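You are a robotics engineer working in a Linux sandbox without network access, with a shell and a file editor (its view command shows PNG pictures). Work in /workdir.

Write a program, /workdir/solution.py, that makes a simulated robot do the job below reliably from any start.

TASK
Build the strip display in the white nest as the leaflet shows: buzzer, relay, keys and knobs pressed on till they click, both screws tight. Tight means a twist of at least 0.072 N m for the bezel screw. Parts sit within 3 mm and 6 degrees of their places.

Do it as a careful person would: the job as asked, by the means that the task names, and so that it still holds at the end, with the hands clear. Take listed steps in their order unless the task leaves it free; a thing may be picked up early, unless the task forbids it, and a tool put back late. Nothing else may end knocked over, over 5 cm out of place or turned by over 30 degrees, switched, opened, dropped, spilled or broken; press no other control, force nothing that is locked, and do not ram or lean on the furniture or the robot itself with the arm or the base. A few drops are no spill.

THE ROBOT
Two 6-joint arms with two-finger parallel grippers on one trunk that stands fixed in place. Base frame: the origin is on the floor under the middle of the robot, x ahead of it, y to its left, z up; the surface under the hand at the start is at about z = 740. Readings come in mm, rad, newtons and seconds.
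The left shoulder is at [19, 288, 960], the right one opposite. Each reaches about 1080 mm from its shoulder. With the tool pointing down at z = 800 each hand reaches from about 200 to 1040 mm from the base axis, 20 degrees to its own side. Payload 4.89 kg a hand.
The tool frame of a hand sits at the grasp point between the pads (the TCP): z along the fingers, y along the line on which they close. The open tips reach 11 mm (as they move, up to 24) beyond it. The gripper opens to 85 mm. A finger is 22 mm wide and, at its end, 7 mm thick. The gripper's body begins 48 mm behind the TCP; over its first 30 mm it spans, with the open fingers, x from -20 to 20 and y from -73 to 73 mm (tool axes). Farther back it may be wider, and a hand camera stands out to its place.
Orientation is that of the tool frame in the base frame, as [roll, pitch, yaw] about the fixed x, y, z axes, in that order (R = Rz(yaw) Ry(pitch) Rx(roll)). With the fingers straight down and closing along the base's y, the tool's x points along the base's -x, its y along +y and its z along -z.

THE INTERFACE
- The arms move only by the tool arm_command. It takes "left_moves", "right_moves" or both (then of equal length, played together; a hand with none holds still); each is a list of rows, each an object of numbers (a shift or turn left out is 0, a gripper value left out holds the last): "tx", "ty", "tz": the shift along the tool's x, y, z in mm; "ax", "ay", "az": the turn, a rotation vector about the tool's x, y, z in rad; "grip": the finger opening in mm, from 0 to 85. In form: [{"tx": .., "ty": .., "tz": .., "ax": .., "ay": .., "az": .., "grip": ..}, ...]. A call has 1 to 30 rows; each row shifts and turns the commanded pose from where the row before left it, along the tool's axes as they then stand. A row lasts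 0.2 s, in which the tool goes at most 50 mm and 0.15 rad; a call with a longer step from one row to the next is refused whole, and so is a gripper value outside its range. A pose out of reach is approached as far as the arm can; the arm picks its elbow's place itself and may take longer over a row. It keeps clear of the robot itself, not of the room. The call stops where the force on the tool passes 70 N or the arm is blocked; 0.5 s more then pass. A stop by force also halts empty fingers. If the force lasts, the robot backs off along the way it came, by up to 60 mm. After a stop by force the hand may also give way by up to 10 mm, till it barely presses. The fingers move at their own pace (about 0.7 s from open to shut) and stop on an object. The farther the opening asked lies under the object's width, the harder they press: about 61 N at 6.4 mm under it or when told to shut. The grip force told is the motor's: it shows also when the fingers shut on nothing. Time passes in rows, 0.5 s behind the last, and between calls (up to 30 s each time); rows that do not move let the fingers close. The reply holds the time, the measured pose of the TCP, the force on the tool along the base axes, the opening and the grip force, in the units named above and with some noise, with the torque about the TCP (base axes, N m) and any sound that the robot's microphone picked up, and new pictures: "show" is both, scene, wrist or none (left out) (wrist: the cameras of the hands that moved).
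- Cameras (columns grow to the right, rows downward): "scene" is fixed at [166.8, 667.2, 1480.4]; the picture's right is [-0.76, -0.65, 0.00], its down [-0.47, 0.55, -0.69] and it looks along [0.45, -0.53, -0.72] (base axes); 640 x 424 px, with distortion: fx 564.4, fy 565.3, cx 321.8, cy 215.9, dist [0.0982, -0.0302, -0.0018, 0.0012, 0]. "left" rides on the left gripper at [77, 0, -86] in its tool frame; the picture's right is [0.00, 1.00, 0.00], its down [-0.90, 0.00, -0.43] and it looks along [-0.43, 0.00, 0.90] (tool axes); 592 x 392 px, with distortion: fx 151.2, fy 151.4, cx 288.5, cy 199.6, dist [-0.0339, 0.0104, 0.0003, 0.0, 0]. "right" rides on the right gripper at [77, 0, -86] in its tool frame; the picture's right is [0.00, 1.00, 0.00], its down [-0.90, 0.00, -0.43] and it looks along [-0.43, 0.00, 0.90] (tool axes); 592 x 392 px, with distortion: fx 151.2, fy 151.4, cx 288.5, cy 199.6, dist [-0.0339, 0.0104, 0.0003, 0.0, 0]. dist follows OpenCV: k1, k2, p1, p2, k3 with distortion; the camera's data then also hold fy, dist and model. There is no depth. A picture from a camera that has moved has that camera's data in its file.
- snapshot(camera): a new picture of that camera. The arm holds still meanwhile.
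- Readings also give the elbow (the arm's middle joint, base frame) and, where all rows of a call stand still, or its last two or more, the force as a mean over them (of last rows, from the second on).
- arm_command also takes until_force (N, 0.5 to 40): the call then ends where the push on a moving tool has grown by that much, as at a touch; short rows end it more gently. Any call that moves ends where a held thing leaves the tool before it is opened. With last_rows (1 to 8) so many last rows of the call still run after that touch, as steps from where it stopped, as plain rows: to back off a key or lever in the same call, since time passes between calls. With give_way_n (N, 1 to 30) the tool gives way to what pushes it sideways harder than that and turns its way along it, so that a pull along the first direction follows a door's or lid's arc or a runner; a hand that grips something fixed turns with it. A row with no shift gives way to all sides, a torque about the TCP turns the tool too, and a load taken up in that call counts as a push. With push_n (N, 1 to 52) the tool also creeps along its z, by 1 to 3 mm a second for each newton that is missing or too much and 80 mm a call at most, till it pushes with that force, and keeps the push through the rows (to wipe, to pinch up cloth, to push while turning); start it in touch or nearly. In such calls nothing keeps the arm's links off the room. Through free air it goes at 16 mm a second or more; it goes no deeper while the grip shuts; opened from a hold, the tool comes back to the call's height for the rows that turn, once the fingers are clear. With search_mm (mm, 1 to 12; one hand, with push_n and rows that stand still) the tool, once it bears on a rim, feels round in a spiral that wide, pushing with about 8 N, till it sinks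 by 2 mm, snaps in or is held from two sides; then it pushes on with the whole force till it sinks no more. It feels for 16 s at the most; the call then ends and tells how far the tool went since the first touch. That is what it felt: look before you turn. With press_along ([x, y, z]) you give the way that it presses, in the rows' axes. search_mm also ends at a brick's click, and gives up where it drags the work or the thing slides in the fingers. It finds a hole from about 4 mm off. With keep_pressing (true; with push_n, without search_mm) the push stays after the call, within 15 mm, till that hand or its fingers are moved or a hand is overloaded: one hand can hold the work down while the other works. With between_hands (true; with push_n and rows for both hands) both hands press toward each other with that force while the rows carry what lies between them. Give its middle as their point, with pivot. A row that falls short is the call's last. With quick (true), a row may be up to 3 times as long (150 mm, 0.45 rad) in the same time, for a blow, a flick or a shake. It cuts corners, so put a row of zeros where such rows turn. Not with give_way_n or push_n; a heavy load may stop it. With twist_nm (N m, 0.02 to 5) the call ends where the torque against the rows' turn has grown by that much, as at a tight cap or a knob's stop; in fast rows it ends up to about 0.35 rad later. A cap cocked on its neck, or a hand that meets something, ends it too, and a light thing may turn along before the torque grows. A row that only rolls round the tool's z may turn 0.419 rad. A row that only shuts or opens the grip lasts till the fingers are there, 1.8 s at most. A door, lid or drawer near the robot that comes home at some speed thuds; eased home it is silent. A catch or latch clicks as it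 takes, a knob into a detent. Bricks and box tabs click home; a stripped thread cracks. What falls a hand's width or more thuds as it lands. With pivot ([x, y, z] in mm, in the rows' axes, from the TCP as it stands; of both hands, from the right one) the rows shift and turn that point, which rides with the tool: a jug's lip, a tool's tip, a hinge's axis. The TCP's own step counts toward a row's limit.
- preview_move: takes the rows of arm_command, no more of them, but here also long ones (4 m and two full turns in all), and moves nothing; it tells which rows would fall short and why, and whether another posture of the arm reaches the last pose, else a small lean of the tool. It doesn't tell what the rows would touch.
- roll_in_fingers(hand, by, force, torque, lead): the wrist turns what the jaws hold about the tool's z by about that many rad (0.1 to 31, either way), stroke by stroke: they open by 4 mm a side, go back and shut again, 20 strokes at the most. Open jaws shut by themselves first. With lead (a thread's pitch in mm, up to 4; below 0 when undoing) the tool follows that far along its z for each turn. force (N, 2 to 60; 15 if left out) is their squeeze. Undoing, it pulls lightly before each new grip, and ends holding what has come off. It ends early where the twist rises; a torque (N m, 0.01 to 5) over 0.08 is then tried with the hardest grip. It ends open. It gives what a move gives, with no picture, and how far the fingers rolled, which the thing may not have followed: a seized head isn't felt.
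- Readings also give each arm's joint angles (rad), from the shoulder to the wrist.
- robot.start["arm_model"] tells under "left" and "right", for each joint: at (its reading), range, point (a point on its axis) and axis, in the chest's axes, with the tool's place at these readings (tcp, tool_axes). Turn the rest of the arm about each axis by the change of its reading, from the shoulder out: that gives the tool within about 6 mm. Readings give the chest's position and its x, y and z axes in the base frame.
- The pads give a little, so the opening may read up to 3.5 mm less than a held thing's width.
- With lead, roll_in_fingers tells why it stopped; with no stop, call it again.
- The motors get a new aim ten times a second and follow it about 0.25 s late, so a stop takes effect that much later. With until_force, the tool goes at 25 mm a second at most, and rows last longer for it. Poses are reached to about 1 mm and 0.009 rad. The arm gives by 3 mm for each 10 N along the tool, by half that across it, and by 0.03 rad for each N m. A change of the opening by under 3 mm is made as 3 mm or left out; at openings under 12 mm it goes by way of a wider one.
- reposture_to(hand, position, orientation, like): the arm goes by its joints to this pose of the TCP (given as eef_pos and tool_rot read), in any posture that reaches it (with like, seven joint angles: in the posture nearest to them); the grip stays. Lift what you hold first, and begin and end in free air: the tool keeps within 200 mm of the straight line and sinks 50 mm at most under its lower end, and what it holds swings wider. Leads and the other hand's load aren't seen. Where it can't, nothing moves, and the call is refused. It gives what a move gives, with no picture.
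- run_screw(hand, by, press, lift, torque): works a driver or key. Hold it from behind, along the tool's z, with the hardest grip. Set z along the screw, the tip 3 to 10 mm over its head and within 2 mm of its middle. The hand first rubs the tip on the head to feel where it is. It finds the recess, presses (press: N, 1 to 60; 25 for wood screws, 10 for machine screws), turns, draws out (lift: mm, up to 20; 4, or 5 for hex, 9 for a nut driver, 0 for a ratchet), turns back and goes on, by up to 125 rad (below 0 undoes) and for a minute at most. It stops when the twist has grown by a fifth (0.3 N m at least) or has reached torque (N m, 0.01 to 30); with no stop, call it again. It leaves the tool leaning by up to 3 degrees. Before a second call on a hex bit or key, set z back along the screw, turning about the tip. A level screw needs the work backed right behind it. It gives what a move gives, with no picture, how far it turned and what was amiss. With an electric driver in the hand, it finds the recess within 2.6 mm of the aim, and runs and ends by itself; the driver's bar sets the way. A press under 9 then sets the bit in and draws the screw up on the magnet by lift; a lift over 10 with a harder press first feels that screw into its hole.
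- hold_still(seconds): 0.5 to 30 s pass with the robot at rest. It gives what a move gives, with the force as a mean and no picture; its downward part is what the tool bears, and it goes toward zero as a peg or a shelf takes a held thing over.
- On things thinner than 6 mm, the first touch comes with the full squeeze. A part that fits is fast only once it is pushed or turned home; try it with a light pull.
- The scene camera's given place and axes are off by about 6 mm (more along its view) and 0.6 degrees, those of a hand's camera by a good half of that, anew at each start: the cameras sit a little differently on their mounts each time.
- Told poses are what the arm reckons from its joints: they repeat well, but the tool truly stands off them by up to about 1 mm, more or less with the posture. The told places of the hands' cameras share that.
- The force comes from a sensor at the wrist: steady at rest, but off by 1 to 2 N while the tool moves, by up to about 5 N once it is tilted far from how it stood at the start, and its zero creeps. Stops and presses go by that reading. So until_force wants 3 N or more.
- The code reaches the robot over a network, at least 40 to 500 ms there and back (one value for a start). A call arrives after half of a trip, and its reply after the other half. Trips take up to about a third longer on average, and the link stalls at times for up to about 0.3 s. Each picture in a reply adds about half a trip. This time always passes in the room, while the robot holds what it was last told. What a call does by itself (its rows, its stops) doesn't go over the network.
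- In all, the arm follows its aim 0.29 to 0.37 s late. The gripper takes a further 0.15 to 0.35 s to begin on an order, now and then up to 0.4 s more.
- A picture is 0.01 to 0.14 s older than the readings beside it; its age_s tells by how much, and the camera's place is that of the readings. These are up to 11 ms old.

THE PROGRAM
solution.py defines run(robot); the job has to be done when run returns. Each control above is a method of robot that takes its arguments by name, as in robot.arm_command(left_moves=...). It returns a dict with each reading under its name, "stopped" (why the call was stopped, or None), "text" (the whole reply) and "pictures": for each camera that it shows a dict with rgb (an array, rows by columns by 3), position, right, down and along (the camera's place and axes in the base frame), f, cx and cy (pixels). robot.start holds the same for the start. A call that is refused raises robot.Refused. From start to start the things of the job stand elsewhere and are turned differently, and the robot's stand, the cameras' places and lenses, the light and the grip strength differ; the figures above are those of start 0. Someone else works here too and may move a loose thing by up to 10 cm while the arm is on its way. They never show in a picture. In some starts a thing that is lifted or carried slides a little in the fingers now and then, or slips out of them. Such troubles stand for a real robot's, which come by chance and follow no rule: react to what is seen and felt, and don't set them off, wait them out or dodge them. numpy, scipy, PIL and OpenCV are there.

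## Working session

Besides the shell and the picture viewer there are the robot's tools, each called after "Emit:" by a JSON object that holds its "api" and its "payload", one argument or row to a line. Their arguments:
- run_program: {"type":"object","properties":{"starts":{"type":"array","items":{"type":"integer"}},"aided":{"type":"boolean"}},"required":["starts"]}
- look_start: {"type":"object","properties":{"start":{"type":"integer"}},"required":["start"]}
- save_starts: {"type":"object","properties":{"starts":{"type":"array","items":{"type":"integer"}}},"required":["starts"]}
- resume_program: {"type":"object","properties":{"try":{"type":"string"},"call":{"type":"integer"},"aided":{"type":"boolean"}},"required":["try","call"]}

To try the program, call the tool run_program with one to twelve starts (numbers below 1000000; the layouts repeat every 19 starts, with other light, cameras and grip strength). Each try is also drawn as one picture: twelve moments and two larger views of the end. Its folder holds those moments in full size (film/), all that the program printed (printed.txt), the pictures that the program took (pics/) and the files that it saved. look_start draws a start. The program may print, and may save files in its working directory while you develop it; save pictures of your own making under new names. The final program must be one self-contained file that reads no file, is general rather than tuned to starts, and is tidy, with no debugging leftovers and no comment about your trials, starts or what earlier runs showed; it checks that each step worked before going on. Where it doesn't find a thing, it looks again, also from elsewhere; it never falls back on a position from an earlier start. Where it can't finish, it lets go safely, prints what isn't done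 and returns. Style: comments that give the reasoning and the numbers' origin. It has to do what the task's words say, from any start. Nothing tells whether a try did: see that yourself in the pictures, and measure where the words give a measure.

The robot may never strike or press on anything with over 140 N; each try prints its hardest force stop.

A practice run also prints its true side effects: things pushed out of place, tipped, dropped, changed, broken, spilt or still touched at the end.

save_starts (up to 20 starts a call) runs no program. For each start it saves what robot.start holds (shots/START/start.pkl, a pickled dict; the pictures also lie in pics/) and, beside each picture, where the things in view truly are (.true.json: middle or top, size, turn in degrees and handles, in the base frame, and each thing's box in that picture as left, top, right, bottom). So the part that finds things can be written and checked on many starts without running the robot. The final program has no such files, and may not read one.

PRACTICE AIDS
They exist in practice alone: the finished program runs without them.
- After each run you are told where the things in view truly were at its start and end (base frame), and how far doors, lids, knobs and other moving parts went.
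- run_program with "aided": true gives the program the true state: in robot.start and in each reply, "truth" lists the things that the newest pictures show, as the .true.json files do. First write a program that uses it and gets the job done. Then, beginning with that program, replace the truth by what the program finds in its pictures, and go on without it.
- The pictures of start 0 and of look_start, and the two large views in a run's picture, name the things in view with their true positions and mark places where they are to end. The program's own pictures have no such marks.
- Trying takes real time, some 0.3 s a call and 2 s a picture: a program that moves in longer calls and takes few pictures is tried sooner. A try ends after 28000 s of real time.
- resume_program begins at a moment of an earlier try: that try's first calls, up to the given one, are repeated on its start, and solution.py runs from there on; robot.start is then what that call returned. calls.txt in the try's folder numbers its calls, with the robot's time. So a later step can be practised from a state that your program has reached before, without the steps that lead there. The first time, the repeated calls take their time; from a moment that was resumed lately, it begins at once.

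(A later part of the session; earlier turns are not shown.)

```bash
cd /workdir && cat dev/s4_arm.py dev/s5_room.py
```

```text
# ----------------------------------------------------------------------------------------------
# An arm: its joints, its moves, its camera
# ----------------------------------------------------------------------------------------------

# Fingers straight down, closing along y, the camera on the side of -x.
DOWN = pitched(PI)

# The hand camera in the tool's axes as the robot's description gives it; calibration refines it.
TOLD_MOUNT = np.array([[0, -0.9024, -0.431, 76.8], [1, 0, 0, 0], [0, -0.431, 0.9024, -86.3], [0, 0, 0, 1]])
LINK_RADIUS = 66.0      # the arm's links are 58 mm thick at most; the rest is margin


@cache
def hand_balls(gap):
    """The hand as points and balls (x, y, z, radius) in the tool's axes: fingers, body, camera, flange."""
    points = np.vstack([box_points(box[:3], box[3:], 7 if box[5] > -20 else 14) for box in hand_shape(gap).boxes])
    balls = [(0, 0, -100, 60), (0, 0, -140, 60), (0, 0, -180, 60), (82, 0, -97, 32), (45, 0, -115, 25)]
    return np.vstack([np.c_[points, np.zeros(len(points))], balls])


def row_between(a, b):
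    step = inv(a) @ b
    return dict(zip(("tx", "ty", "tz", "ax", "ay", "az"), map(float, np.r_[step[:3, 3], rotvec(step)])))


def poses_between(a, b, step=45.0, turn=0.14, extra_roll=0.0):
    """Poses on the straight way from a to b. The tool leans over by the shortest way and rolls about its
    own z; extra_roll (a full turn) sends the roll round the other way."""
    z = (inv(a) @ b)[:3, 2]
    lean = unit(np.cross((0, 0, 1), z)) * math.acos(np.clip(z[2], -1, 1))
    roll = rotvec(inv(a @ frame(turn=lean)) @ b)[2] + extra_roll
    shift = b[:3, 3] - a[:3, 3]
    n = max(1, math.ceil(max(size(shift) / step, math.hypot(size(lean), roll) / turn)))
    return [shifted(a @ frame(turn=lean * k / n) @ at(yaw=roll * k / n), shift * k / n) for k in range(1, n + 1)]


class Arm:
    """All poses here are in a frame that both arms share: the told ones less this arm's offset."""

    def __init__(self, robot, side):
        self.robot, self.side = robot, side
        self.mount, self.offset = TOLD_MOUNT.copy(), np.zeros(3)
        self.load = self.hold = None        # the thing in the fingers, and its pose in the tool's axes
        self.lost = None                    # a part that has gone astray, about where it went
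        self.sign = 1 if side == "left" else -1
        self.home = at(330, 700 * self.sign, 1100) @ DOWN       # well out of the other arm's way
        self.sounds = ""                    # all that was heard since this was last emptied
        self.mishaps = 0                    # moves that ended short, in the present step
        model = robot.start["arm_model"][side]
        points, pitch, along = np.array(model["point"]), unit(model["axis"][1]), unit(model["tool_axes"][2])
        self.shoulder = points[0] + robot.start["chest position"]
        self.upper, self.fore = size(np.cross(points[3] - points[1], pitch)), size(points[4] - points[3])
        self.wrist = (points[4] - points[5]) @ pitch, size(np.cross(points[5] - model["tcp"], along))
        self.hand_length = (model["tcp"] - points[5]) @ along
        self.aside = (points[5] - points[0]) @ pitch
        self.take(robot.start)
        self.aim = self.pose        # the commanded pose, from which the next row starts

    def posture(self, poses):
        """For an array of tool poses, with the elbow up: by how many mm each is within easy reach, points along
        the links, and the last joint's angle."""
        along = poses[:, :3, 2]
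        centre = poses[:, :3, 3] - self.hand_length * along
        x, y = (centre - self.shoulder)[:, :2].T
        swing = np.arctan2(y, x) - np.arcsin(np.clip(self.aside / np.hypot(x, y), -1, 1))
        out, pitch = np.c_[np.cos(swing), np.sin(swing), 0 * x], np.c_[-np.sin(swing), np.cos(swing), 0 * x]
        tilt = np.cross(along, pitch)
        second = centre - self.wrist[1] * unit(tilt)
        first = second + self.wrist[0] * pitch
        far, high = ((first - self.shoulder) * out).sum(1), first[:, 2] - self.shoulder[2]
        cosine = (far ** 2 + high ** 2 - self.upper ** 2 - self.fore ** 2) / (2 * self.upper * self.fore)
        bend = np.arccos(np.clip(cosine, -1, 1))
        rise = np.arctan2(high, far) - np.arctan2(self.upper * np.sin(bend), self.fore + self.upper * np.cos(bend))
        fore = out * np.cos(rise)[:, None] + np.outer(np.sin(rise), (0, 0, 1))
        links = [centre, second, (first + second) / 2] + [first - k * self.fore * fore for k in np.linspace(0, 1, 8)]
        roll = np.arctan2((np.cross(tilt, poses[:, :3, 0]) * along).sum(1), -(tilt * poses[:, :3, 0]).sum(1))
        # Clear of the stretched and the folded elbow, the straight wrist and the last joint's stops (3.05), at
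        # 200 mm to the rad. The other arm's shoulder and its home are in the way, too.
        spare = 200 * np.min([bend - 0.25, 2.7 - bend, size(tilt) - 0.35, 2.9 - abs(roll)], 0)
        spare = np.min([spare, far - 100, size((centre - self.shoulder * (1, -1, 1))[:, :2]) - 320,
                        self.sign * centre[:, 1] + 420], 0)
        return spare, np.stack(links, 1), roll

    @property
    def pose(self):
        return shifted(self.told, -self.offset)

    def take(self, reply):
        """Keeps what a reply reads for this arm."""
        self.reply, self.gap = reply, reply[self.side + "_finger_gap"]
        self.force, self.moment = (np.array(reply[self.side + name]) for name in ("_wrist_force", "_moment"))
        self.told = frame(reply[self.side + "_eef_pos"],
                          Rotation.from_euler("xyz", reply[self.side + "_tool_rot"]).as_rotvec())
        self.squeeze = reply[self.side + "_gripper_force"]
        self.sounds += str(reply.get("heard") or "")
        picture = reply["pictures"].get(self.side)
        if picture is not None:
            # The picture tells its axes with a digit more than the tool's angles have.
            axes = np.array([picture["right"], picture["down"], picture["along"]], float).T
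            self.told[:3, :3] = Rotation.from_matrix(axes @ TOLD_MOUNT[:3, :3].T).as_matrix()
            self.view = View(picture, self, self.told, self.gap)
        if self.load:
            self.load.pose = self.pose @ self.hold

    @property
    def clicked(self):
        return "snap" in self.sounds or "click" in self.sounds

    def follow(self, poses, grip=None, grip_row=0, look=False, **options):
        """Sends the tool through these poses, a row each. Gives whether a touch ended that early."""
        poses = list(poses) + ([poses[-1]] if look else [])     # a picture is up to 0.14 s old: rest a row
        while poses:
            now, poses = poses[:30], poses[30:]
            rows = [row_between(a, b) for a, b in zip([self.aim] + now, now)]
            if grip is not None and 0 <= grip_row < len(rows):
                rows[grip_row]["grip"] = float(np.clip(grip, 0, 85))
            grip_row -= len(rows)
            show = {"show": "wrist"} if look and not poses else {}
            start = self.pose[:3, 3]
            far = size(now[-1][:3, 3] - start) > 15
            self.take(self.robot.arm_command(**{self.side + "_moves": rows}, **options, **show))
            self.aim, stop = now[-1].copy(), self.reply["stopped"]
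            miss, turn = self.pose[:3, 3] - self.aim[:3, 3], rotvec(self.pose @ inv(self.aim))
            if stop or "push_n" in options or (not options and (size(miss) > 12 or size(turn) > 0.05)):
                self.resume()
                if stop and "left the tool" in stop and self.load:
                    # The arm goes on for some 80 mm before it stops.
                    self.lost, self.load, back = self.load, None, start - self.pose[:3, 3]
                    self.lost.pose = shifted(self.lost.pose, unit(back) * min(size(back), 80))
                    raise Trouble(f"the {self.lost.kind} has left the fingers")
                if not options:
                    self.mishaps += 1
                    raise Trouble(stop or "the arm fell short of its aim")
                return bool(stop)
            if far and not options:
                # The arm stands within a step of its aim, on either side: lean the book-keeping toward it.
                self.aim[:3, 3] += (0.25 if size(miss) < 2 else 1) * miss
                self.aim[:3, :3] = (frame(turn=0.25 * turn) @ self.aim)[:3, :3]
        return False

    def resume(self):
        """After the robot has chosen its own end pose, the next row starts from there."""
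        if size(rotvec(self.pose @ inv(self.aim))) > 0.012:
            self.aim = self.pose
        self.aim[:3, 3] = self.pose[:3, 3]

    def move(self, goal, step=45.0, **options):
        return self.follow(poses_between(self.aim, goal, step), **options)

    def rise(self, height, step=45.0, **options):
        return self.move(raised(self.aim, height), step, **options)

    def feel_down(self, depth, force=6.0):
        """Goes down at 6 mm a second, by that much or till it touches. Gives whether it did."""
        before = self.force[2]
        # The sensor's noise sets a stop off below 5 N. A touch in the last rows comes too late to stop them.
        return self.rise(-depth, 1.2, until_force=force) or self.force[2] - before > 3

    def rest(self, rows=1, **options):
        return self.follow([self.aim] * rows, **options)

    def twist(self):
        """The torque about the plumb line, as a mean: a single reading scatters by 0.01 N m."""
        readings = []
        for _ in range(4):
            self.rest()
            readings.append(self.moment[2])
        return np.mean(readings)

    def push(self, force, rows=5, **options):
        """Pushes down with that force, and lets up again.

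        Under a load the arm gives outward, by a fifth of what it gives upward; a push that leans toward the
        shoulder by as much comes out straight."""
        way = unit((self.shoulder - self.aim[:3, 3]) * (1, 1, 0)) * (0 if options else 0.18) - (0, 0, 1)
        self.rest(rows, push_n=force, press_along=[float(v) for v in way @ self.aim[:3, :3]], **options)
        log("   push", round(force), self.clicked, self.force, round(self.pose[2, 3], 1), (self.reply["stopped"] or "")[30:90])
        if not self.reply["stopped"]:
            # A stop by force sets the aim on this line, level with the tool. Any other line would drag the work.
            self.move(shifted(self.aim, -6 * way), 1.5, until_force=5)

    def withdraw(self):
        """Rises from what it has pushed. The push may have left the aim up to 25 mm below the tool."""
        self.rise(30, 5, until_force=30)
        self.resume()


# ----------------------------------------------------------------------------------------------
# The room: what stands where, and ways through it
# ----------------------------------------------------------------------------------------------

ROOMY = 30.0        # a clearance counts up to this


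class Room:
    def __init__(self, arms):
        self.arms, self.outline = arms, None
        self.large, self.small, self.built = [], [], []     # built: the nest and what is in it
        self.doubts = []        # (kind, place) wherever such a thing fitted badly or couldn't be taken

    @property
    def things(self):
        return self.large + self.small + self.built + [arm.load for arm in self.arms if arm.load]

    def get(self, kind):
        return next((thing for thing in self.built + self.large if thing.kind == kind), None)

    def forget(self, thing):
        for group in (self.large, self.small, self.built):
            if thing in group:
                group.remove(thing)

    def doubt(self, thing):
        return sum(kind == thing.kind and size(place - thing.middle) < 25 for kind, place in self.doubts)

    def nearest(self, kind, point):
        """The nearest of the surest things of that kind, or None. A small one that is doubted twice doesn't count."""
        things = [thing for thing in self.large + [thing for thing in self.small if self.doubt(thing) < 2] if thing.kind == kind]
        return min(things, key=lambda thing: (self.doubt(thing), thing.hemmed, size(thing.middle - point)), default=None)

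    def add(self, thing):
        """Notes a thing as resting on the table."""
        (self.small if thing.radius < 20 else self.large).append(thing)
        if thing.kind == "block" and not any(other.kind == "driver" for other in self.things):
            self.large.append(Thing("driver", thing.pose @ at(-DRIVER_X, 0, DRIVER_TIP)))

    def find_large(self, kind, views, **area):
        """Notes a large thing anew from these pictures; gives it, or None where they don't show it."""
        for old in [thing for thing in self.large if thing.kind == kind or (kind, thing.kind) == ("block", "driver")]:
            self.forget(old)
        thing = find_large(kind, views, self.things, self.outline, **area)
        if thing:
            self.add(thing)
        return thing

    def see(self, view):
        """Brings the small things that the picture shows up to date. Gives the places of strange patches."""
        solid = [thing for thing in self.things if thing not in self.small]
        spots = [spot for spot in find_spots(view, solid, self.outline)
                 if view.slant(np.r_[spot.place, TABLE]) < 1.1 and size(spot.place) < 900]
        for thing in list(self.small):
            rim = np.r_[thing.middle[:2], TABLE] + [(9, 0, 0), (-9, 0, 0), (0, 9, 0), (0, -9, 0)]
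            # A screw's shank is under two pixels wide from farther than 300 mm.
            plain = (size(thing.middle - view.eye) < (300 if thing.kind == "screw" else 600) and view.slant(rim).max() < 1
                     and view.shows(rim, [other for other in self.things if other is not thing]).all())
            if plain and not any(size(spot.place - thing.middle[:2]) < 14 for spot in spots):
                self.small.remove(thing)
        fresh = []
        for spot in sorted(spots, key=lambda spot: -spot.length * spot.width):
            if spot.kind is None or any(size(spot.place - other.middle[:2]) < other.radius + 2 for other in fresh):
                continue
            distance = size(np.r_[spot.place, TABLE] - view.eye) * (3 if spot.cut > 0.1 else 1)
            old = [other for other in self.small if size(spot.place - other.middle[:2]) < 14 and other not in fresh]
            if any(distance > 1.4 * other.seen_from for other in old):
                fresh += old        # a better picture has placed it
                continue
            poses = postures(spot.kind, spot.place, spot.yaw)
            standing = spot.kind in SWITCHES and spot.length < 18
            fresh.append(Thing(spot.kind, poses[-1 if standing else 0], distance, spot.cut > 0.1))
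            self.small = [other for other in self.small if other not in old] + fresh[-1:]
        log("   see", [(s.kind, *s.place.round().tolist(), round(s.length), round(s.width)) for s in spots if s.kind or s.strange])
        return [spot.place for spot in spots if spot.strange]

    def clearance(self, arm, poses, gap, skip=(), travel=False, spare=0.0):
        """For each tool pose, how far hand and arm stay from everything; -1 where the pose is out of reach.

        In travel the load counts too, and the finger tips have to keep off the table like all the rest."""
        poses, balls = np.array(poses), hand_balls(round(gap))
        reach, links, _ = arm.posture(poses)
        easy = reach > spare
        least = np.where(easy, ROOMY, -1.0)
        poses, links = poses[easy], links[easy]
        if travel and arm.load:
            points = apply(arm.hold, box_points(*arm.load.shape.bounds, 10))
            balls = np.vstack([balls, np.c_[points, np.zeros(len(points))]])
        centres = np.concatenate([balls[:, :3] @ poses[:, :3, :3].transpose(0, 2, 1) + poses[:, None, :3, 3], links], 1)
        radii = np.r_[balls[:, 3], np.full(links.shape[1], LINK_RADIUS)]
        tips = np.r_[balls[:, 2] > -5, np.zeros(links.shape[1], bool)] & (not travel)
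        room = np.where(tips, ROOMY, centres[..., 2] - radii - TABLE - (8 if travel else 0))
        # A wall rises behind the table, and the robot's own plate ends at x = 197, z = 800.
        room = np.minimum(room, self.outline[:, 2][self.outline[:, 0].argmax()] - centres[..., 0] - radii)
        room = np.minimum(room, np.maximum(centres[..., 0] - 200, centres[..., 2] - 805) - radii)
        for thing in self.large + self.small + self.built:
            if thing in skip:
                continue
            corners = thing.corners
            rows = np.flatnonzero(box_distance(poses[:, :3, 3], corners.min(0), corners.max(0))
                                  < (900 if corners[:, 2].max() > TABLE + 60 else 330))
            i, j = np.nonzero(centres[rows, :, 2] - radii < corners[:, 2].max() + ROOMY)
            i = rows[i]
            close = box_distance(centres[i, j], corners.min(0), corners.max(0)) - radii[j] < ROOMY
            i, j = i[close], j[close]
            room[i, j] = np.minimum(room[i, j], thing.distance(centres[i, j]) - radii[j])
        least[easy] = np.minimum(room.min(1, initial=ROOMY), ROOMY)
        return least

    def direct_route(self, arm, start, goal, gap, skip):
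        """The tool poses of a way, in three legs: up, across as low as is clear, down. Or None."""
        gaps = {round(gap), round(arm.gap)}
        spare = min(arm.posture(start[None])[0][0], 0) - 6      # last corrections may have led past the easy reach
        for floor in (45, 60, 75, 90, 110, 135, 170, 210, 250, 290, 330):
            first, last = (raised(pose, max(0, TABLE + floor - pose[2, 3])) for pose in (start, goal))
            for extra in (0, 2 * PI, -2 * PI):
                across = np.array([first] + poses_between(first, last, 15, 0.047, extra))
                if (abs(np.diff(arm.posture(across)[2])).max() > 1      # the last joint would pass its stop
                        or any(self.clearance(arm, across, g, skip, True, spare).min() < 12 for g in gaps)):
                    continue
                # The arm follows a third of a second late: a row of rest at a corner keeps it from cutting that.
                up = poses_between(start, first, 30) + [first] if first[2, 3] > start[2, 3] + 1 else []
                down = [last] + poses_between(last, goal, 30) if last[2, 3] > goal[2, 3] else []
                if not down or self.clearance(arm, down, gap, skip, bool(arm.load), spare).min() > 0:
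                    return up, poses_between(first, last, extra_roll=extra), down
        return None

    def route(self, arm, goal, gap, skip=()):
        """A way from the arm's aim. Round the robot's trunk or a tall thing, it leads over the middle of its side."""
        legs = self.direct_route(arm, arm.aim, goal, gap, skip)
        if legs:
            return legs
        via = at(560, 210 * arm.sign, 1045) @ DOWN
        second = self.direct_route(arm, via, goal, gap, skip)
        first = second and self.direct_route(arm, arm.aim, via, arm.gap, skip)
        return first and (sum(first, []) + [via] + second[0], *second[1:])

    def free_spots(self, near, reach):
        """Places on the table with that much room round them, those nearest to a point first."""
        points = grid((600, 0), (400, 480), 20, TABLE + 1).reshape(-1, 3)
        room = inward(self.outline, points)
        for thing in self.large + self.small + self.built:
            # The hand is wider than its fingers, so tall things take more room.
            room = np.minimum(room, thing.distance(points) - (60 if thing.middle[2] > TABLE + 40 else 0))
        points, room = points[room > reach], room[room > reach]
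        return points[np.argsort(size(points[:, :2] - near[:2]) - 3 * np.minimum(room, reach + 30))][:, :2]
```

```bash
cd /workdir && cat dev/s1_vision.py
```

```text
# ----------------------------------------------------------------------------------------------
# Pictures
# ----------------------------------------------------------------------------------------------

class View:
    """A hand camera's picture, with its lens. Its pose (axes: right, down, along) follows the calibration."""

    def __init__(self, picture, arm, told, gap):
        self.rgb = np.ascontiguousarray(picture["rgb"][..., :3]).astype(np.float32)
        self.focal = np.array([picture["f"], picture.get("fy", picture["f"])], float)
        self.centre = np.array([picture["cx"], picture["cy"]]) - 0.5     # told from the picture's corner, not the first pixel
        self.dist = np.array(picture.get("dist", np.zeros(5)), float)
        self.arm, self.told, self.hand = arm, told, hand_shape(gap)

    @property
    def tool(self):
        return shifted(self.told, -self.arm.offset)

    @property
    def pose(self):
        return self.tool @ self.arm.mount

    @property
    def eye(self):
        return self.pose[:3, 3]

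    def pixels(self, q):
        """Pixels of points given in the camera's axes."""
        z = np.maximum(q[..., 2], 1e-3)
        x, y = np.clip(q[..., 0] / z, -4, 4), np.clip(q[..., 1] / z, -4, 4)
        k1, k2, p1, p2, k3 = self.dist
        r2 = x * x + y * y
        k = 1 + r2 * (k1 + r2 * (k2 + r2 * k3))
        bent = np.stack([x * k + 2 * p1 * x * y + p2 * (r2 + 2 * x * x),
                         y * k + p1 * (r2 + 2 * y * y) + 2 * p2 * x * y], -1)
        return bent * self.focal + self.centre

    def project(self, points):
        return self.pixels(apply(inv(self.pose), points))

    def inside(self, uv, margin):
        h, w = self.rgb.shape[:2]
        return np.all((uv >= margin) & (uv <= (w - 1 - margin, h - 1 - margin)), axis=-1)

    def shows(self, points, covers=(), grow=2.0):
        """Which of a list of points are in the picture, and hidden neither by the hand nor by these things."""
        seen, back = self.inside(self.project(points), 2), inv(self.tool)
        seen[seen] = ~self.hand.hides(apply(back, points[seen]), apply(back, self.eye), grow)
        seen[seen] = in_sight(points[seen], self.eye, covers, grow)
        return seen

    def on_level(self, points, z):
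        """Where the lines of sight through these points meet the level z."""
        return self.eye + (points - self.eye) * (self.eye[2] - z) / (self.eye[2] - points[..., 2:])

    def slant(self, points):
        """The tangent of the angle between the line of sight and the plumb line."""
        return size((points - self.eye)[..., :2]) / np.maximum(self.eye[2] - points[..., 2], 1e-3)

    @cached_property
    def tint(self):
        """Each pixel's lightness, warmth (red over blue) and greenness, as logarithms against the table's.

        Light and colour cast multiply the colours, so they drop out. The table is known as the coolest
        large surface under the camera; its colour is then followed across the picture."""
        c = np.log(cv2.GaussianBlur(self.rgb, (0, 0), 0.5) + 6)
        tint = np.stack([c.mean(2), c[..., 0] - c[..., 2], c[..., 1] - (c[..., 0] + c[..., 2]) / 2], -1)
        small = cv2.resize(tint, None, fx=0.25, fy=0.25, interpolation=cv2.INTER_AREA)
        below = grid(self.eye + (80, 0, 0), (220, 280), 10, TABLE).reshape(-1, 3)
        found = sample(small, self.project(below[self.shows(below)]) / 4)
        found = found[found[:, 0] >= np.percentile(found[:, 0], 25)]
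        table = np.median(found[found[:, 1] <= np.percentile(found[:, 1], 35)], 0)
        bare = ((size(small[..., 1:] - table[1:]) < 0.08) & (abs(small[..., 0] - table[0]) < 0.5)).astype(np.float32)
        local = ((cv2.GaussianBlur(small * bare[..., None], (0, 0), 4) + 0.02 * table)
                 / (cv2.GaussianBlur(bare, (0, 0), 4)[..., None] + 0.02))
        return (tint - cv2.resize(local, tint.shape[1::-1])).astype(np.float32)

    def tint_at(self, points):
        return sample(self.tint, self.project(points))


def in_sight(points, eye, things, grow=2.0):
    """Which of a list of points none of these things hides from the eye."""
    seen = np.ones(len(points), bool)
    for thing in things:
        back = inv(thing.pose)
        seen[seen] = ~thing.shape.hides(apply(back, points[seen]), apply(back, eye), grow)
    return seen


def sample(image, uv, smooth=cv2.INTER_LINEAR):
    """The image at an array of pixels."""
    flat = np.asarray(uv, np.float32).reshape(-1, 2)
    rows = np.pad(flat, ((0, 256 - len(flat) % 256), (0, 0))).reshape(-1, 256, 2)
    out = cv2.remap(image, rows, None, smooth, borderMode=cv2.BORDER_REPLICATE)
    return out.reshape(-1, 3)[:len(flat)].reshape(uv.shape[:-1] + (3,))


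def dimple(view, face, radii):
    """How much darker than all round it a dot near the middle of that face is: over 0.15 where it has a bore."""
    middles = grid((0, 0), 1.5, 0.5, 0).reshape(-1, 1, 3)
    ring = np.array([(math.cos(a), math.sin(a), 0) for a in np.arange(0, 2 * PI, PI / 6)])
    dot, rim = (view.tint_at(apply(face, middles + ring * (*r, 0)))[..., 0] for r in ((0.6, 0.6), radii))
    return (rim.min(1) - dot.mean(1)).max()


def plan_view(views, points, covers=()):
    """The tints at a grid of points, mostly from the camera that stood most nearly above; and which were seen."""
    total, weight = np.zeros(points.shape), np.zeros(points.shape[:-1])
    for view in views:
        slant = view.slant(points)
        seen = slant < 1.5
        # Where a known thing lies anywhere along the line of sight, the pixel tells nothing new.
        seen[seen] = view.shows(view.on_level(points[seen], TABLE), covers)
        w = np.exp(-6 * slant[seen])
        total[seen] += w[:, None] * view.tint_at(points[seen])
        weight[seen] += w
    return (total / np.maximum(weight, 1e-12)[..., None]).astype(np.float32), weight > 0


# ----------------------------------------------------------------------------------------------
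# Shapes, and fitting their edges to pictures
# ----------------------------------------------------------------------------------------------

class Shape:
    """A part as boxes and upright cylinders, with the edges that show on it."""

    def __init__(self, step=3.0, padding=0.0):
        self.step, self.padding = step, padding     # padding: how far it may reach beyond its solids
        self.points, self.tangents, self.signs = np.zeros((0, 3)), np.zeros((0, 3)), np.zeros(0)
        self.boxes, self.cylinders, self.box_outlines, self.outlines = [], [], [], []

    def _add(self, points, tangents, sign):
        self.points = np.vstack([self.points, points])
        self.tangents = np.vstack([self.tangents, tangents])
        self.signs = np.r_[self.signs, np.full(len(points), sign)]
        return self

    def line(self, a, b, sign=0):
        """sign: 0 for any step in colour, 1 for a thin bright line."""
        a, b = np.array(a, float), np.array(b, float)
        n = max(1, round(size(b - a) / self.step - 0.4))
        return self._add(a + np.outer((np.arange(n) + 1) / (n + 1), b - a), np.tile(unit(b - a), (n, 1)), sign)

    def rect(self, x, y, z, length, width, sign=0):
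        corners = [(x + i * length / 2, y + j * width / 2, z) for i, j in ((-1, -1), (1, -1), (1, 1), (-1, 1))]
        for i in range(4):
            self.line(corners[i], corners[(i + 1) % 4], sign)
        return self

    def circle(self, x, y, z, radius):
        n = 4 * max(2, round(PI / 2 * radius / self.step))
        a = np.arange(n) * 2 * PI / n
        return self._add(np.c_[x + radius * np.cos(a), y + radius * np.sin(a), np.full(n, z)],
                         np.c_[-np.sin(a), np.cos(a), np.zeros(n)], 0)

    def box(self, x, y, z0, z1, length, width, edges="top"):
        self.boxes.append([x - length / 2, y - width / 2, z0, x + length / 2, y + width / 2, z1])
        if "outline" in edges:
            self.box_outlines.append(np.reshape(self.boxes[-1], (2, 3)))
        if "top" in edges:
            self.rect(x, y, z1, length, width)
        if "foot" in edges:
            self.rect(x, y, z0, length, width)
        if "side" in edges:
            for i in (-1, 1):
                for j in (-1, 1):
                    corner = (x + i * length / 2, y + j * width / 2)
                    self.line((*corner, z0), (*corner, z1))
        return self

    def cylinder(self, x, y, z0, z1, radius, edges="top"):
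        self.cylinders.append([x, y, z0, z1, radius])
        if "top" in edges:
            self.circle(x, y, z1, radius)
        if "foot" in edges:
            self.circle(x, y, z0, radius)
        if "side" in edges:
            self.outlines.append((x, y, z0, z1, radius))
        return self

    def edges(self, eye):
        """Points, tangents and kinds of the edges, with the outlines as seen from eye."""
        extra = Shape(self.step)
        for ends in self.box_outlines:      # an edge is on the outline where just one of its faces shows
            facing = np.array([eye < ends[0], eye > ends[1]])
            for k, i, j in np.ndindex(3, 2, 2):
                a, b, line = (k + 1) % 3, (k + 2) % 3, ends.copy()
                if facing[i, a] != facing[j, b]:
                    line[:, a], line[:, b] = ends[i, a], ends[j, b]
                    extra.line(*line)
        for x, y, z0, z1, radius in self.outlines:
            far = math.hypot(eye[0] - x, eye[1] - y)
            if far > 3 * radius:
                for side in (-1, 1):
                    a = heading((eye[0] - x, eye[1] - y)) + side * math.acos(radius / far)
                    foot = (x + radius * math.cos(a), y + radius * math.sin(a))
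                    extra.line((*foot, z0), (*foot, z1))
        return (np.vstack([self.points, extra.points]), np.vstack([self.tangents, extra.tangents]),
                np.r_[self.signs, extra.signs])

    @cached_property
    def bounds(self):
        """The lowest and the highest corner of the box round it all."""
        corners = [c for b in self.boxes for c in (b[:3], b[3:])]
        corners += [c for x, y, z0, z1, r in self.cylinders for c in ((x - r, y - r, z0), (x + r, y + r, z1))]
        return np.min(corners, 0), np.max(corners, 0)

    def hides(self, points, eye, grow=-0.03):
        """Which points (all in the shape's axes) lie behind its solids, these grown by so many mm."""
        d, grow = eye - points, grow + self.padding * (grow >= 0)
        d = np.where(np.abs(d) < 1e-6, 1e-6, d)

        def through(low, high):
            t0, t1 = (low - grow - points) / d, (high + grow - points) / d
            return np.maximum(np.minimum(t0, t1).max(1), 0) < np.minimum(np.maximum(t0, t1).min(1), 1)

        near = through(*self.bounds)
        points, d = points[near], d[near]
        hidden = np.zeros(len(points), bool)
        if not len(points):
            return near
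        for box in np.array(self.boxes):
            hidden |= through(box[:3], box[3:])
        flat = (d[:, :2] ** 2).sum(1)
        for x, y, z0, z1, radius in self.cylinders:
            o = points[:, :2] - (x, y)
            mid = -(o * d[:, :2]).sum(1) / flat
            half = np.sqrt(np.maximum(mid ** 2 - ((o ** 2).sum(1) - (radius + grow) ** 2) / flat, 0))
            t0, t1 = (z0 - grow - points[:, 2]) / d[:, 2], (z1 + grow - points[:, 2]) / d[:, 2]
            hidden |= (np.maximum(np.maximum(mid - half, np.minimum(t0, t1)), 0)
                       < np.minimum(np.minimum(mid + half, np.maximum(t0, t1)), 1))
        near[near] = hidden
        return near

    def distance(self, points):
        """How far each point (in the shape's axes) is from its solids; 0 inside."""
        least = np.full(len(points), np.inf)
        for box in np.array(self.boxes):
            least = np.minimum(least, box_distance(points, box[:3], box[3:]))
        for x, y, z0, z1, radius in self.cylinders:
            out = np.maximum(size(points[:, :2] - (x, y)) - radius, 0)
            least = np.minimum(least, np.hypot(out, points[:, 2] - np.clip(points[:, 2], z0, z1)))
        return np.maximum(least - self.padding, 0)


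def box_points(low, high, step):
    """Points all over a box's faces."""
    axes = [np.linspace(a, b, 2 + int((b - a) / step - 0.01)) for a, b in zip(low, high)]
    points = np.stack(np.meshgrid(*axes), -1).reshape(-1, 3)
    return points[((points == low) | (points == high)).any(1)]


def box_distance(points, low, high):
    return size(points - np.clip(points, low, high))


def seen_edges(view, shape, to_camera, covers):
    """The shape's edge points that the picture shows. covers: (shape, its pose in the camera's axes)."""
    eye = inv(to_camera)[:3, 3]
    points, tangents, signs = shape.edges(eye)
    q = apply(to_camera, points)
    uv = view.pixels(q)
    along = view.pixels(apply(to_camera, points + 0.1 * tangents)) - uv
    keep = (q[:, 2] > 10) & view.inside(uv, 6) & ~shape.hides(points, eye)
    keep &= size(along) > 0.03 * view.focal[0] / np.maximum(q[:, 2], 10)
    for cover, pose in covers:
        back = inv(pose)
        keep &= ~cover.hides(apply(back, q), back[:3, 3], 1.2)
    along = unit(along)
    return np.flatnonzero(keep), points[keep], uv[keep], np.c_[-along[keep, 1], along[keep, 0]], signs[keep]


def find_edges(view, uv, normals, signs, reach):
    """How far along each normal, within reach pixels, the edge lies, and how strong it is."""
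    if not len(uv):
        return np.zeros(0), np.zeros(0)
    s = np.arange(-reach - 3, reach + 3.01, 0.25)
    across = uv[:, None] + s[None, :, None] * normals[:, None]
    along = np.c_[normals[:, 1], -normals[:, 0]][:, None]
    profile = sum(sample(view.rgb, across + k * along, cv2.INTER_CUBIC) for k in (-0.8, 0, 0.8)) / 3
    ridge = -32 * ndimage.gaussian_filter1d(profile.mean(2), 3.2, axis=1, order=2)

    def sharpness(levels):
        slope = 4 * ndimage.gaussian_filter1d(levels, 2.0, axis=1, order=1)
        return np.where(signs[:, None] == 1, ridge, np.sqrt((slope ** 2).mean(2)))

    strength = sharpness(profile)
    peak = np.zeros_like(strength, bool)
    peak[:, 1:-1] = (strength[:, 1:-1] >= strength[:, :-2]) & (strength[:, 1:-1] > strength[:, 2:])
    # Of several edges in reach, a strong and near one is taken.
    score = np.where(peak & (np.abs(s) <= reach), np.sqrt(np.maximum(strength, 0)) * np.exp(-(s / reach) ** 2), 0)
    best, rows = np.clip(score.argmax(1), 4, len(s) - 5), np.arange(len(uv))
    # A lens spreads light, which goes with the square of the grey level. In grey levels, an edge would lie up to
    # half a pixel toward its dark side.
    in_light = sharpness(profile ** 2)
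    true = np.where(np.abs(s - s[best, None]) < 0.8, in_light, -np.inf).argmax(1)
    left, top, right = (in_light[rows, true + k] for k in (-1, 0, 1))
    offset = s[true] + np.clip((left - right) / np.minimum(left - 2 * top + right, -1e-6), -1, 1) / 8
    found = score[rows, best] > 0
    return np.where(found, offset, 0), np.where(found, strength[rows, best], 0)


@dataclass
class Fit:
    values: np.ndarray
    spread: np.ndarray      # of each value, from the scatter of the edges
    share: float            # of the edge points in view, those found within a pixel
    count: int              # edge points in view


def fit(scene, sigma, reaches=(6, 4, 2.5, 1.5, 1.5)):
    """Finds the values (start: zeros, expected size: sigma) that lay the shapes' edges on the pictures'.

    scene(values) lists (view, shape, the shape's pose in the camera's axes, covers)."""
    sigma = np.array(sigma, float)
    x = np.zeros(len(sigma))
    info, share, count = np.diag(sigma ** -2.0), 0.0, 0
    for reach in reaches:
        marks, strengths = [], []
        for view, shape, pose, covers in scene(x):
            _, points, uv, normals, signs = seen_edges(view, shape, pose, covers)
            offset, strength = find_edges(view, uv, normals, signs, reach)
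            marks.append((points, normals, uv + offset[:, None] * normals))
            strengths.append(strength)
        strength = np.concatenate(strengths)
        count = len(strength)
        if count < 4:
            return Fit(x, sigma, 0.0, count)

        def misses(values):
            return np.concatenate([((view.pixels(apply(pose, points)) - goal) * normals).sum(1)
                                   for (view, _, pose, _), (points, normals, goal) in zip(scene(values), marks)])

        r = misses(x)
        J = np.array([(misses(x + 1e-4 * np.eye(len(x))[i]) - r) / 1e-4 for i in range(len(x))]).T
        # The grain makes slopes of about 2 grey levels a pixel; an edge is placed to about 0.4 pixel.
        trust = np.clip((strength - 2) / 6, 0, 1) / 0.4 ** 2
        step = np.zeros(len(x))
        for scale in (reach, reach / 2, reach / 3, reach / 4, reach / 4):
            w = trust / (1 + ((r + J @ step) / scale) ** 2)
            info = J.T @ (J * w[:, None]) + np.diag(sigma ** -2.0)
            step = -np.linalg.solve(info, J.T @ (w * r) + x / sigma ** 2)
        x = x + step
        share = float(np.mean((np.abs(r + J @ step) < 1) & (strength > 3)))
    return Fit(x, np.sqrt(np.diag(np.linalg.inv(info))), share, count)
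```

```bash
cd /workdir && cat dev/s2_parts.py; sed -n 1,50p dev/s0_head.py; cat dev/xinj.py; cat tmp/inj.txt
```

```text
# ----------------------------------------------------------------------------------------------
# The things. Sizes and tints are measured on the things themselves. Each has its origin under its
# middle, z up and x along the strip, away from the orange tab.
# ----------------------------------------------------------------------------------------------

TABLE = 740.0
NEST_TOP = 12.0
PINS = [(-70.0, -15.0), (-70.0, 15.0), (32.0, -15.0), (32.0, 15.0)]
SWITCHES = {"red key": (50.0, 12.0), "blue key": (50.0, -12.0), "white key": (67.0, 0.0)}
BUZZER_PEG, RELAY_PEG, SCREEN_X = -52.0, -27.5, -19.0
SHAFT_X, SCREW_X = 92.0, 112.0
DRIVER_X, DRIVER_TIP = 42.0, 5.0        # the drivers stand this far from their block's middle, this high
LEAFLET_LEAN = 0.54


def nest_shape():
    s = Shape().box(0, 0, 0, NEST_TOP, 299, 95).rect(-128.5, 0, NEST_TOP, 12, 22)
    for j in (-1, 1):
        for i in (-1, 1):
            s.box(i * 86.7, j * 32.7, NEST_TOP, 17, 62.6, 13.3, "")
        s.box(-129, j * 18.2, NEST_TOP, 17, 13, 13.8, "")
    return s.box(129, 0, NEST_TOP, 17, 13, 50, "")


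def housing_shape():
    s = Shape(2.0).rect(0, 0, 13.6, 239.6, 48.2, sign=1).box(-127.5, 0, 0, 8.3, 11, 18)
    s.box(0, 0, 0, 2, 241, 50, "")
    for i in (-1, 1):
        s.box(0, i * 24.1, 0, 13.5, 241.6, 2, "").box(i * 119.8, 0, 0, 13.5, 2, 50.2, "")
        s.cylinder(i * SCREW_X, 0, 2, 30.8, 5.35).circle(i * SCREW_X, 0, 30.8, 2.1)
    for x, y in PINS:
        s.cylinder(x, y, 2, 28, 2, "")
    for x, side in product((-97, -35, 60, 97), (-1.75, 1.75)):      # the ribs under the board
        s.line((x + side, -17, 9), (x + side, 17, 9))
    return s


def board_shape():
    s = Shape(2.0).box(0, 0, 0, 2, 208, 43).box(3, 0, 2, 12.1, 21.6, 15.9)
    s.cylinder(BUZZER_PEG, 0, 2, 7.5, 2.3).box(RELAY_PEG, 0, 2, 6, 10, 5.6)
    for x, y in SWITCHES.values():
        s.box(x, y, 2, 5.4, 8, 8)
    for i in (-1, 1):
        s.box(i * SHAFT_X, 0, 2, 8.1, 11.8, 11.8).cylinder(i * SHAFT_X, 0, 8.1, 34, 2.8, "")
    for x, y in PINS:
        s.circle(x, y, 2, 2.35)
    return s


def screen_shape():
    s = Shape(2.0).box(0, 0, 0, 7.5, 114.4, 43).rect(0, 0, 8, 92.6, 38.3)
    for x, y in PINS:
        s.circle(x - SCREEN_X, y, 7.5, 2.5)
    return s


def bezel_shape():
    s = Shape(2.0).box(0, 0, 0, 25, 248.4, 58, "outline").rect(SCREEN_X, 0, 25, 88.2, 34)
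    for x, y in SWITCHES.values():
        s.circle(x, y, 25, 6.5)
    for i in (-1, 1):
        s.circle(i * SHAFT_X, 0, 25, 4.2).circle(i * SCREW_X, 0, 25, 2.66)
    return s


def block_shape():
    """The tool block, with the hand driver that stays in it."""
    return Shape(4.0).box(0, 0, 0, 70, 190, 70, "top side").cylinder(DRIVER_X, 0, 70, 197, 16, "")


def driver_shape():
    """The electric driver, from its tip up. The box that has its rounded body's outline is 1.3 mm smaller all round.

    It has a black panel on two sides and a cross on top."""
    s = Shape(2.0, padding=1.3).box(0, 0, 115, 219.7, 39.4, 39.4, "outline")
    s.cylinder(0, 0, 78, 115, 14, "").cylinder(0, 0, 0, 78, 3, "")
    for i in (-1, 1):
        s.line((i * 2, 0, 221.6), (i * 7, 0, 221.6), sign=1).line((0, i * 2, 221.6), (0, i * 7, 221.6), sign=1)
        for y, z in ((-13.2, 127.2), (13.2, 191.9)):
            s.line((i * 21.3, -13.2, z), (i * 21.3, 13.2, z)).line((i * 21.3, y, 127.2), (i * 21.3, y, 191.9))
    return s


def leaflet_shape():
    """The leaflet's stand, as steps under the leaning face. The origin is on its front edge."""
    s = Shape(6.0, padding=13)
    back, top = 265 * math.tan(LEAFLET_LEAN), 265
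    s.line((0, -209, 0), (0, 209, 0)).line((0, -209, 0), (back, -209, top)).line((0, 209, 0), (back, 209, top))
    for share in np.arange(1, 25) / 24:
        s.box(back * share + 100, 0, 0, top * share, 200, 418, "")
    return s


def round_shape(radius, height, edges="top foot side"):
    return Shape(1.0).cylinder(0, 0, 0, height, radius, edges)


SHAPES = {
    "nest": nest_shape(), "housing": housing_shape(), "board": board_shape(), "screen": screen_shape(),
    "bezel": bezel_shape(), "block": block_shape(), "driver": driver_shape(), "leaflet": leaflet_shape(),
    "holder": Shape(2.0).box(0, 0, 0, 13, 90, 40),
    "buzzer": round_shape(7, 10), "spacer": round_shape(6, 11).circle(0, 0, 11, 2.5),
    "relay": Shape(1.0).box(0, 0, 0, 10, 17, 13, "top foot side"), "knob": round_shape(11.3, 15, "").circle(0, 0, 15, 10.5),
    "screw": round_shape(2, 16, "side").cylinder(0, 0, 16, 20, 4.5, "top foot"),
    **{key: round_shape(5.5, 24) for key in SWITCHES}, "lump": round_shape(9, 15),
}

# How a thing lies on its side: its pose over the spot under its middle, with its top toward x. A screw rests on
# head and tip, so its axis rises by 9 degrees; its spot is under the head.
LYING = {
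    "screw": at(z=4.7) @ pitched(math.radians(81)) @ at(z=-18),
    **{kind: at(z=SHAPES[kind].bounds[1][1]) @ pitched(PI / 2) @ at(z=-SHAPES[kind].bounds[1][2] / 2, yaw=PI / 2)
       for kind in (*SWITCHES, "spacer", "buzzer", "knob", "relay")},
}

# The parts with a bore in the foot alone, and the half axes of a ring on the foot just outside it.
BORED = {"buzzer": (4.5, 4.5), "relay": (7, 4.8), "knob": (6, 6), **{key: (3, 3) for key in SWITCHES}}

# Lightness, warmth and greenness against the blue table; anything grey is 0.27 warmer than that.
WHITE, GREY, BLACK = (0.25, 0.27, -0.03), (-0.08, 0.28, -0.04), (-0.8, 0.26, -0.04)
GREEN, ORANGE, YELLOW = (-0.62, 0.08, 0.36), (-0.3, 0.9, -0.1), (-0.1, 1.15, 0.28)
RED, BLUE, GLASS = (-0.52, 0.95, -0.39), (-0.44, -0.57, -0.14), (-0.92, 0.08, -0.11)


def tip_length(gap):
    """How far the finger tips reach beyond the TCP at that opening; they swing on an arc."""
    return float(np.interp(gap, (0, 12, 20, 40, 60, 85), (23.6, 24, 23.7, 22, 18.2, 10.5)))


def hand_shape(gap):
    """What the hand hides from its own camera, in the tool's axes: pads, links, knuckles and palm."""
    tip, s = tip_length(gap), Shape()
    for j in (-1, 1):
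        s.box(0, j * (gap / 2 + 3.5), tip - 38, tip, 21, 7, "").box(0, j * (gap / 2 + 9), tip - 45, tip - 25, 15, 8, "")
        s.box(0, j * (gap / 2 + 7), tip - 55, tip - 38, 38, 14, "").box(0, j * (gap / 2 + 20), tip - 62, tip - 41, 27, 20, "")
        s.box(0, j * (gap / 10 + 38), -80, tip - 57, 38, gap / 5 + 36, "")
    return s.box(0, 0, -100, -56, 50, 70, "")


class Thing:
    """A thing of a known kind, at its pose in the base frame."""

    def __init__(self, kind, pose, seen_from=0.0, hemmed=False):
        self.kind, self.pose, self.shape = kind, pose, SHAPES[kind]
        self.seen_from = seen_from      # how far away the camera was that placed it
        self.hemmed = hemmed            # it borders on another thing, and may be a mere strip of shadow

    @property
    def upright(self):
        return self.pose[2, 2] > 0.7

    @property
    def middle(self):
        return apply(self.pose, np.mean(self.shape.bounds, 0))

    @property
    def radius(self):
        return size(self.shape.bounds[1] - self.shape.bounds[0]) / 2

    @property
    def on_work(self):
        """Whether it is a small part that rests on something, and not on the table."""
        return self.radius < 20 and self.middle[2] > TABLE + 14

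    @property
    def corners(self):
        return apply(self.pose, box_points(*self.shape.bounds, 1000))

    def distance(self, points):
        return self.shape.distance(apply(inv(self.pose), points))


def align(things, views, covers, sigma, reaches=(4, 2.5, 1.5, 1.5), axes=None):
    """Moves the things together so that their edges lie on the pictures'. Gives the motion and the fit.

    sigma: the expected shift and turn, along these axes (the base's if none) at the first thing's middle."""
    pivot = np.eye(4) if axes is None else axes.copy()
    pivot[:3, 3] = things[0].middle
    near = [c for c in covers if c not in things
            and size(c.middle - pivot[:3, 3]) < c.radius + things[0].radius + 100]
    cameras = [inv(view.pose) for view in views]
    fixed = [[(view.hand, inv(view.arm.mount))] + [(c.shape, camera @ c.pose) for c in near]
             for view, camera in zip(views, cameras)]

    def motion(values):
        return pivot @ frame(values[:3], values[3:]) @ inv(pivot)

    def scene(values):
        out, moved = [], motion(values)
        for view, camera, hiding in zip(views, cameras, fixed):
            placed = [(thing.shape, camera @ moved @ thing.pose) for thing in things]
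            out += [(view, *placed[i], hiding + placed[:i] + placed[i + 1:]) for i in range(len(placed))]
        return out

    found = fit(scene, np.maximum(sigma, 1e-4), reaches)
    return motion(found.values), found


def on_plane(shift, turn):
    """The sigma of a thing that slides and turns on a level surface."""
    return shift, shift, 0.3, 0, 0, turn


"""Builds the strip display in the white nest, in the leaflet's order.

The hand cameras find every thing on the blue table, by its colour against the table's and then by laying
its edges on the pictures. Each move is checked against a model of the room. Each part is looked at twice
before it is gripped, and checked by depth, sound and picture once it is put on. Units: mm, rad, N."""

import math
from contextlib import suppress
from dataclasses import dataclass
from functools import cache, cached_property, partial
from itertools import islice, product

import cv2
import numpy as np
from scipy import ndimage, optimize
from scipy.spatial.transform import Rotation

PI = math.pi


class Trouble(Exception):
    """A step didn't work as planned; it may be tried again."""


class NoWay(Trouble):
    """An arm can't get to a pose; nothing has moved."""


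class Stuck(Exception):
    """A step can't be done."""


# ----------------------------------------------------------------------------------------------
# Rigid motions (4 x 4)
# ----------------------------------------------------------------------------------------------

def frame(shift=(0, 0, 0), turn=(0, 0, 0)):
    """The motion with that shift and that rotation vector."""
    T = np.eye(4)
    T[:3, :3] = cv2.Rodrigues(np.array(turn, float))[0]
    T[:3, 3] = shift
    return T


def at(x=0.0, y=0.0, z=0.0, yaw=0.0):
    return frame((x, y, z), (0, 0, yaw))


def pitched(angle):
    return frame(turn=(0, angle, 0))
# dev only: opens the fingers at a random moment of some carries
import random
_w=open('/workdir/tmp/inj.txt').read().split()
INJ=dict(p=float(_w[0]),most=int(_w[1]),kinds=_w[2:],count={},ok=True)
_follow=Arm.follow
def _inj(self,poses,grip=None,grip_row=0,look=False,**o):
    poses=list(poses)
    if self.load and not o and grip is None and size((poses[-1]-self.aim)[:2,3])>60 and self.load.kind.split()[-1] in INJ['kinds'] and INJ['count'].get(self.load.kind,0)<INJ['most'] and INJ['ok'] and random.random()<INJ['p']:
        moving=[i for i in range(1,len(poses)) if size((poses[i]-poses[i-1])[:2,3])>1]
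        if moving:
            k=random.choice(moving[len(moving)//2:]+moving[-2:])-1; k=max(k,0)
            INJ['count'][self.load.kind]=INJ['count'].get(self.load.kind,0)+1
            start=self.pose[:3,3]; lost=self.load; hold=self.hold; self.load=None
            _follow(self,(poses+poses[-1:]*4)[:k+5],self.gap+8,k)
            lost.pose=self.pose@hold; back=start-self.pose[:3,3]; lost.pose=shifted(lost.pose,unit(back)*min(size(back),50)); self.lost=lost
            log('INJECT',lost.kind,lost.middle)
            raise Trouble('the %s was dropped on purpose'%lost.kind)
    return _follow(self,poses,grip,grip_row,look,**o)
Arm.follow=_inj
_attempt=Job.attempt
def _att(self,step,*a):
    try: return _attempt(self,step,*a)
    except Stuck as e:
        if a and isinstance(a[0],Seat) and a[0].kind not in ('housing','board','bezel','screw'):
            print('SKIP',a[0].kind,e)
            for arm in self.arms: arm.lost=None
            self.work_views=self.look_over_work()
        else: raise
Job.attempt=_att
_print=print
def print(*a):
    if str(a[0]).startswith(('Again','A screw')): say(*a)
    else: _print(*a)
0.45 2 housing board buzzer relay key spacer screen bezel screw knob
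```

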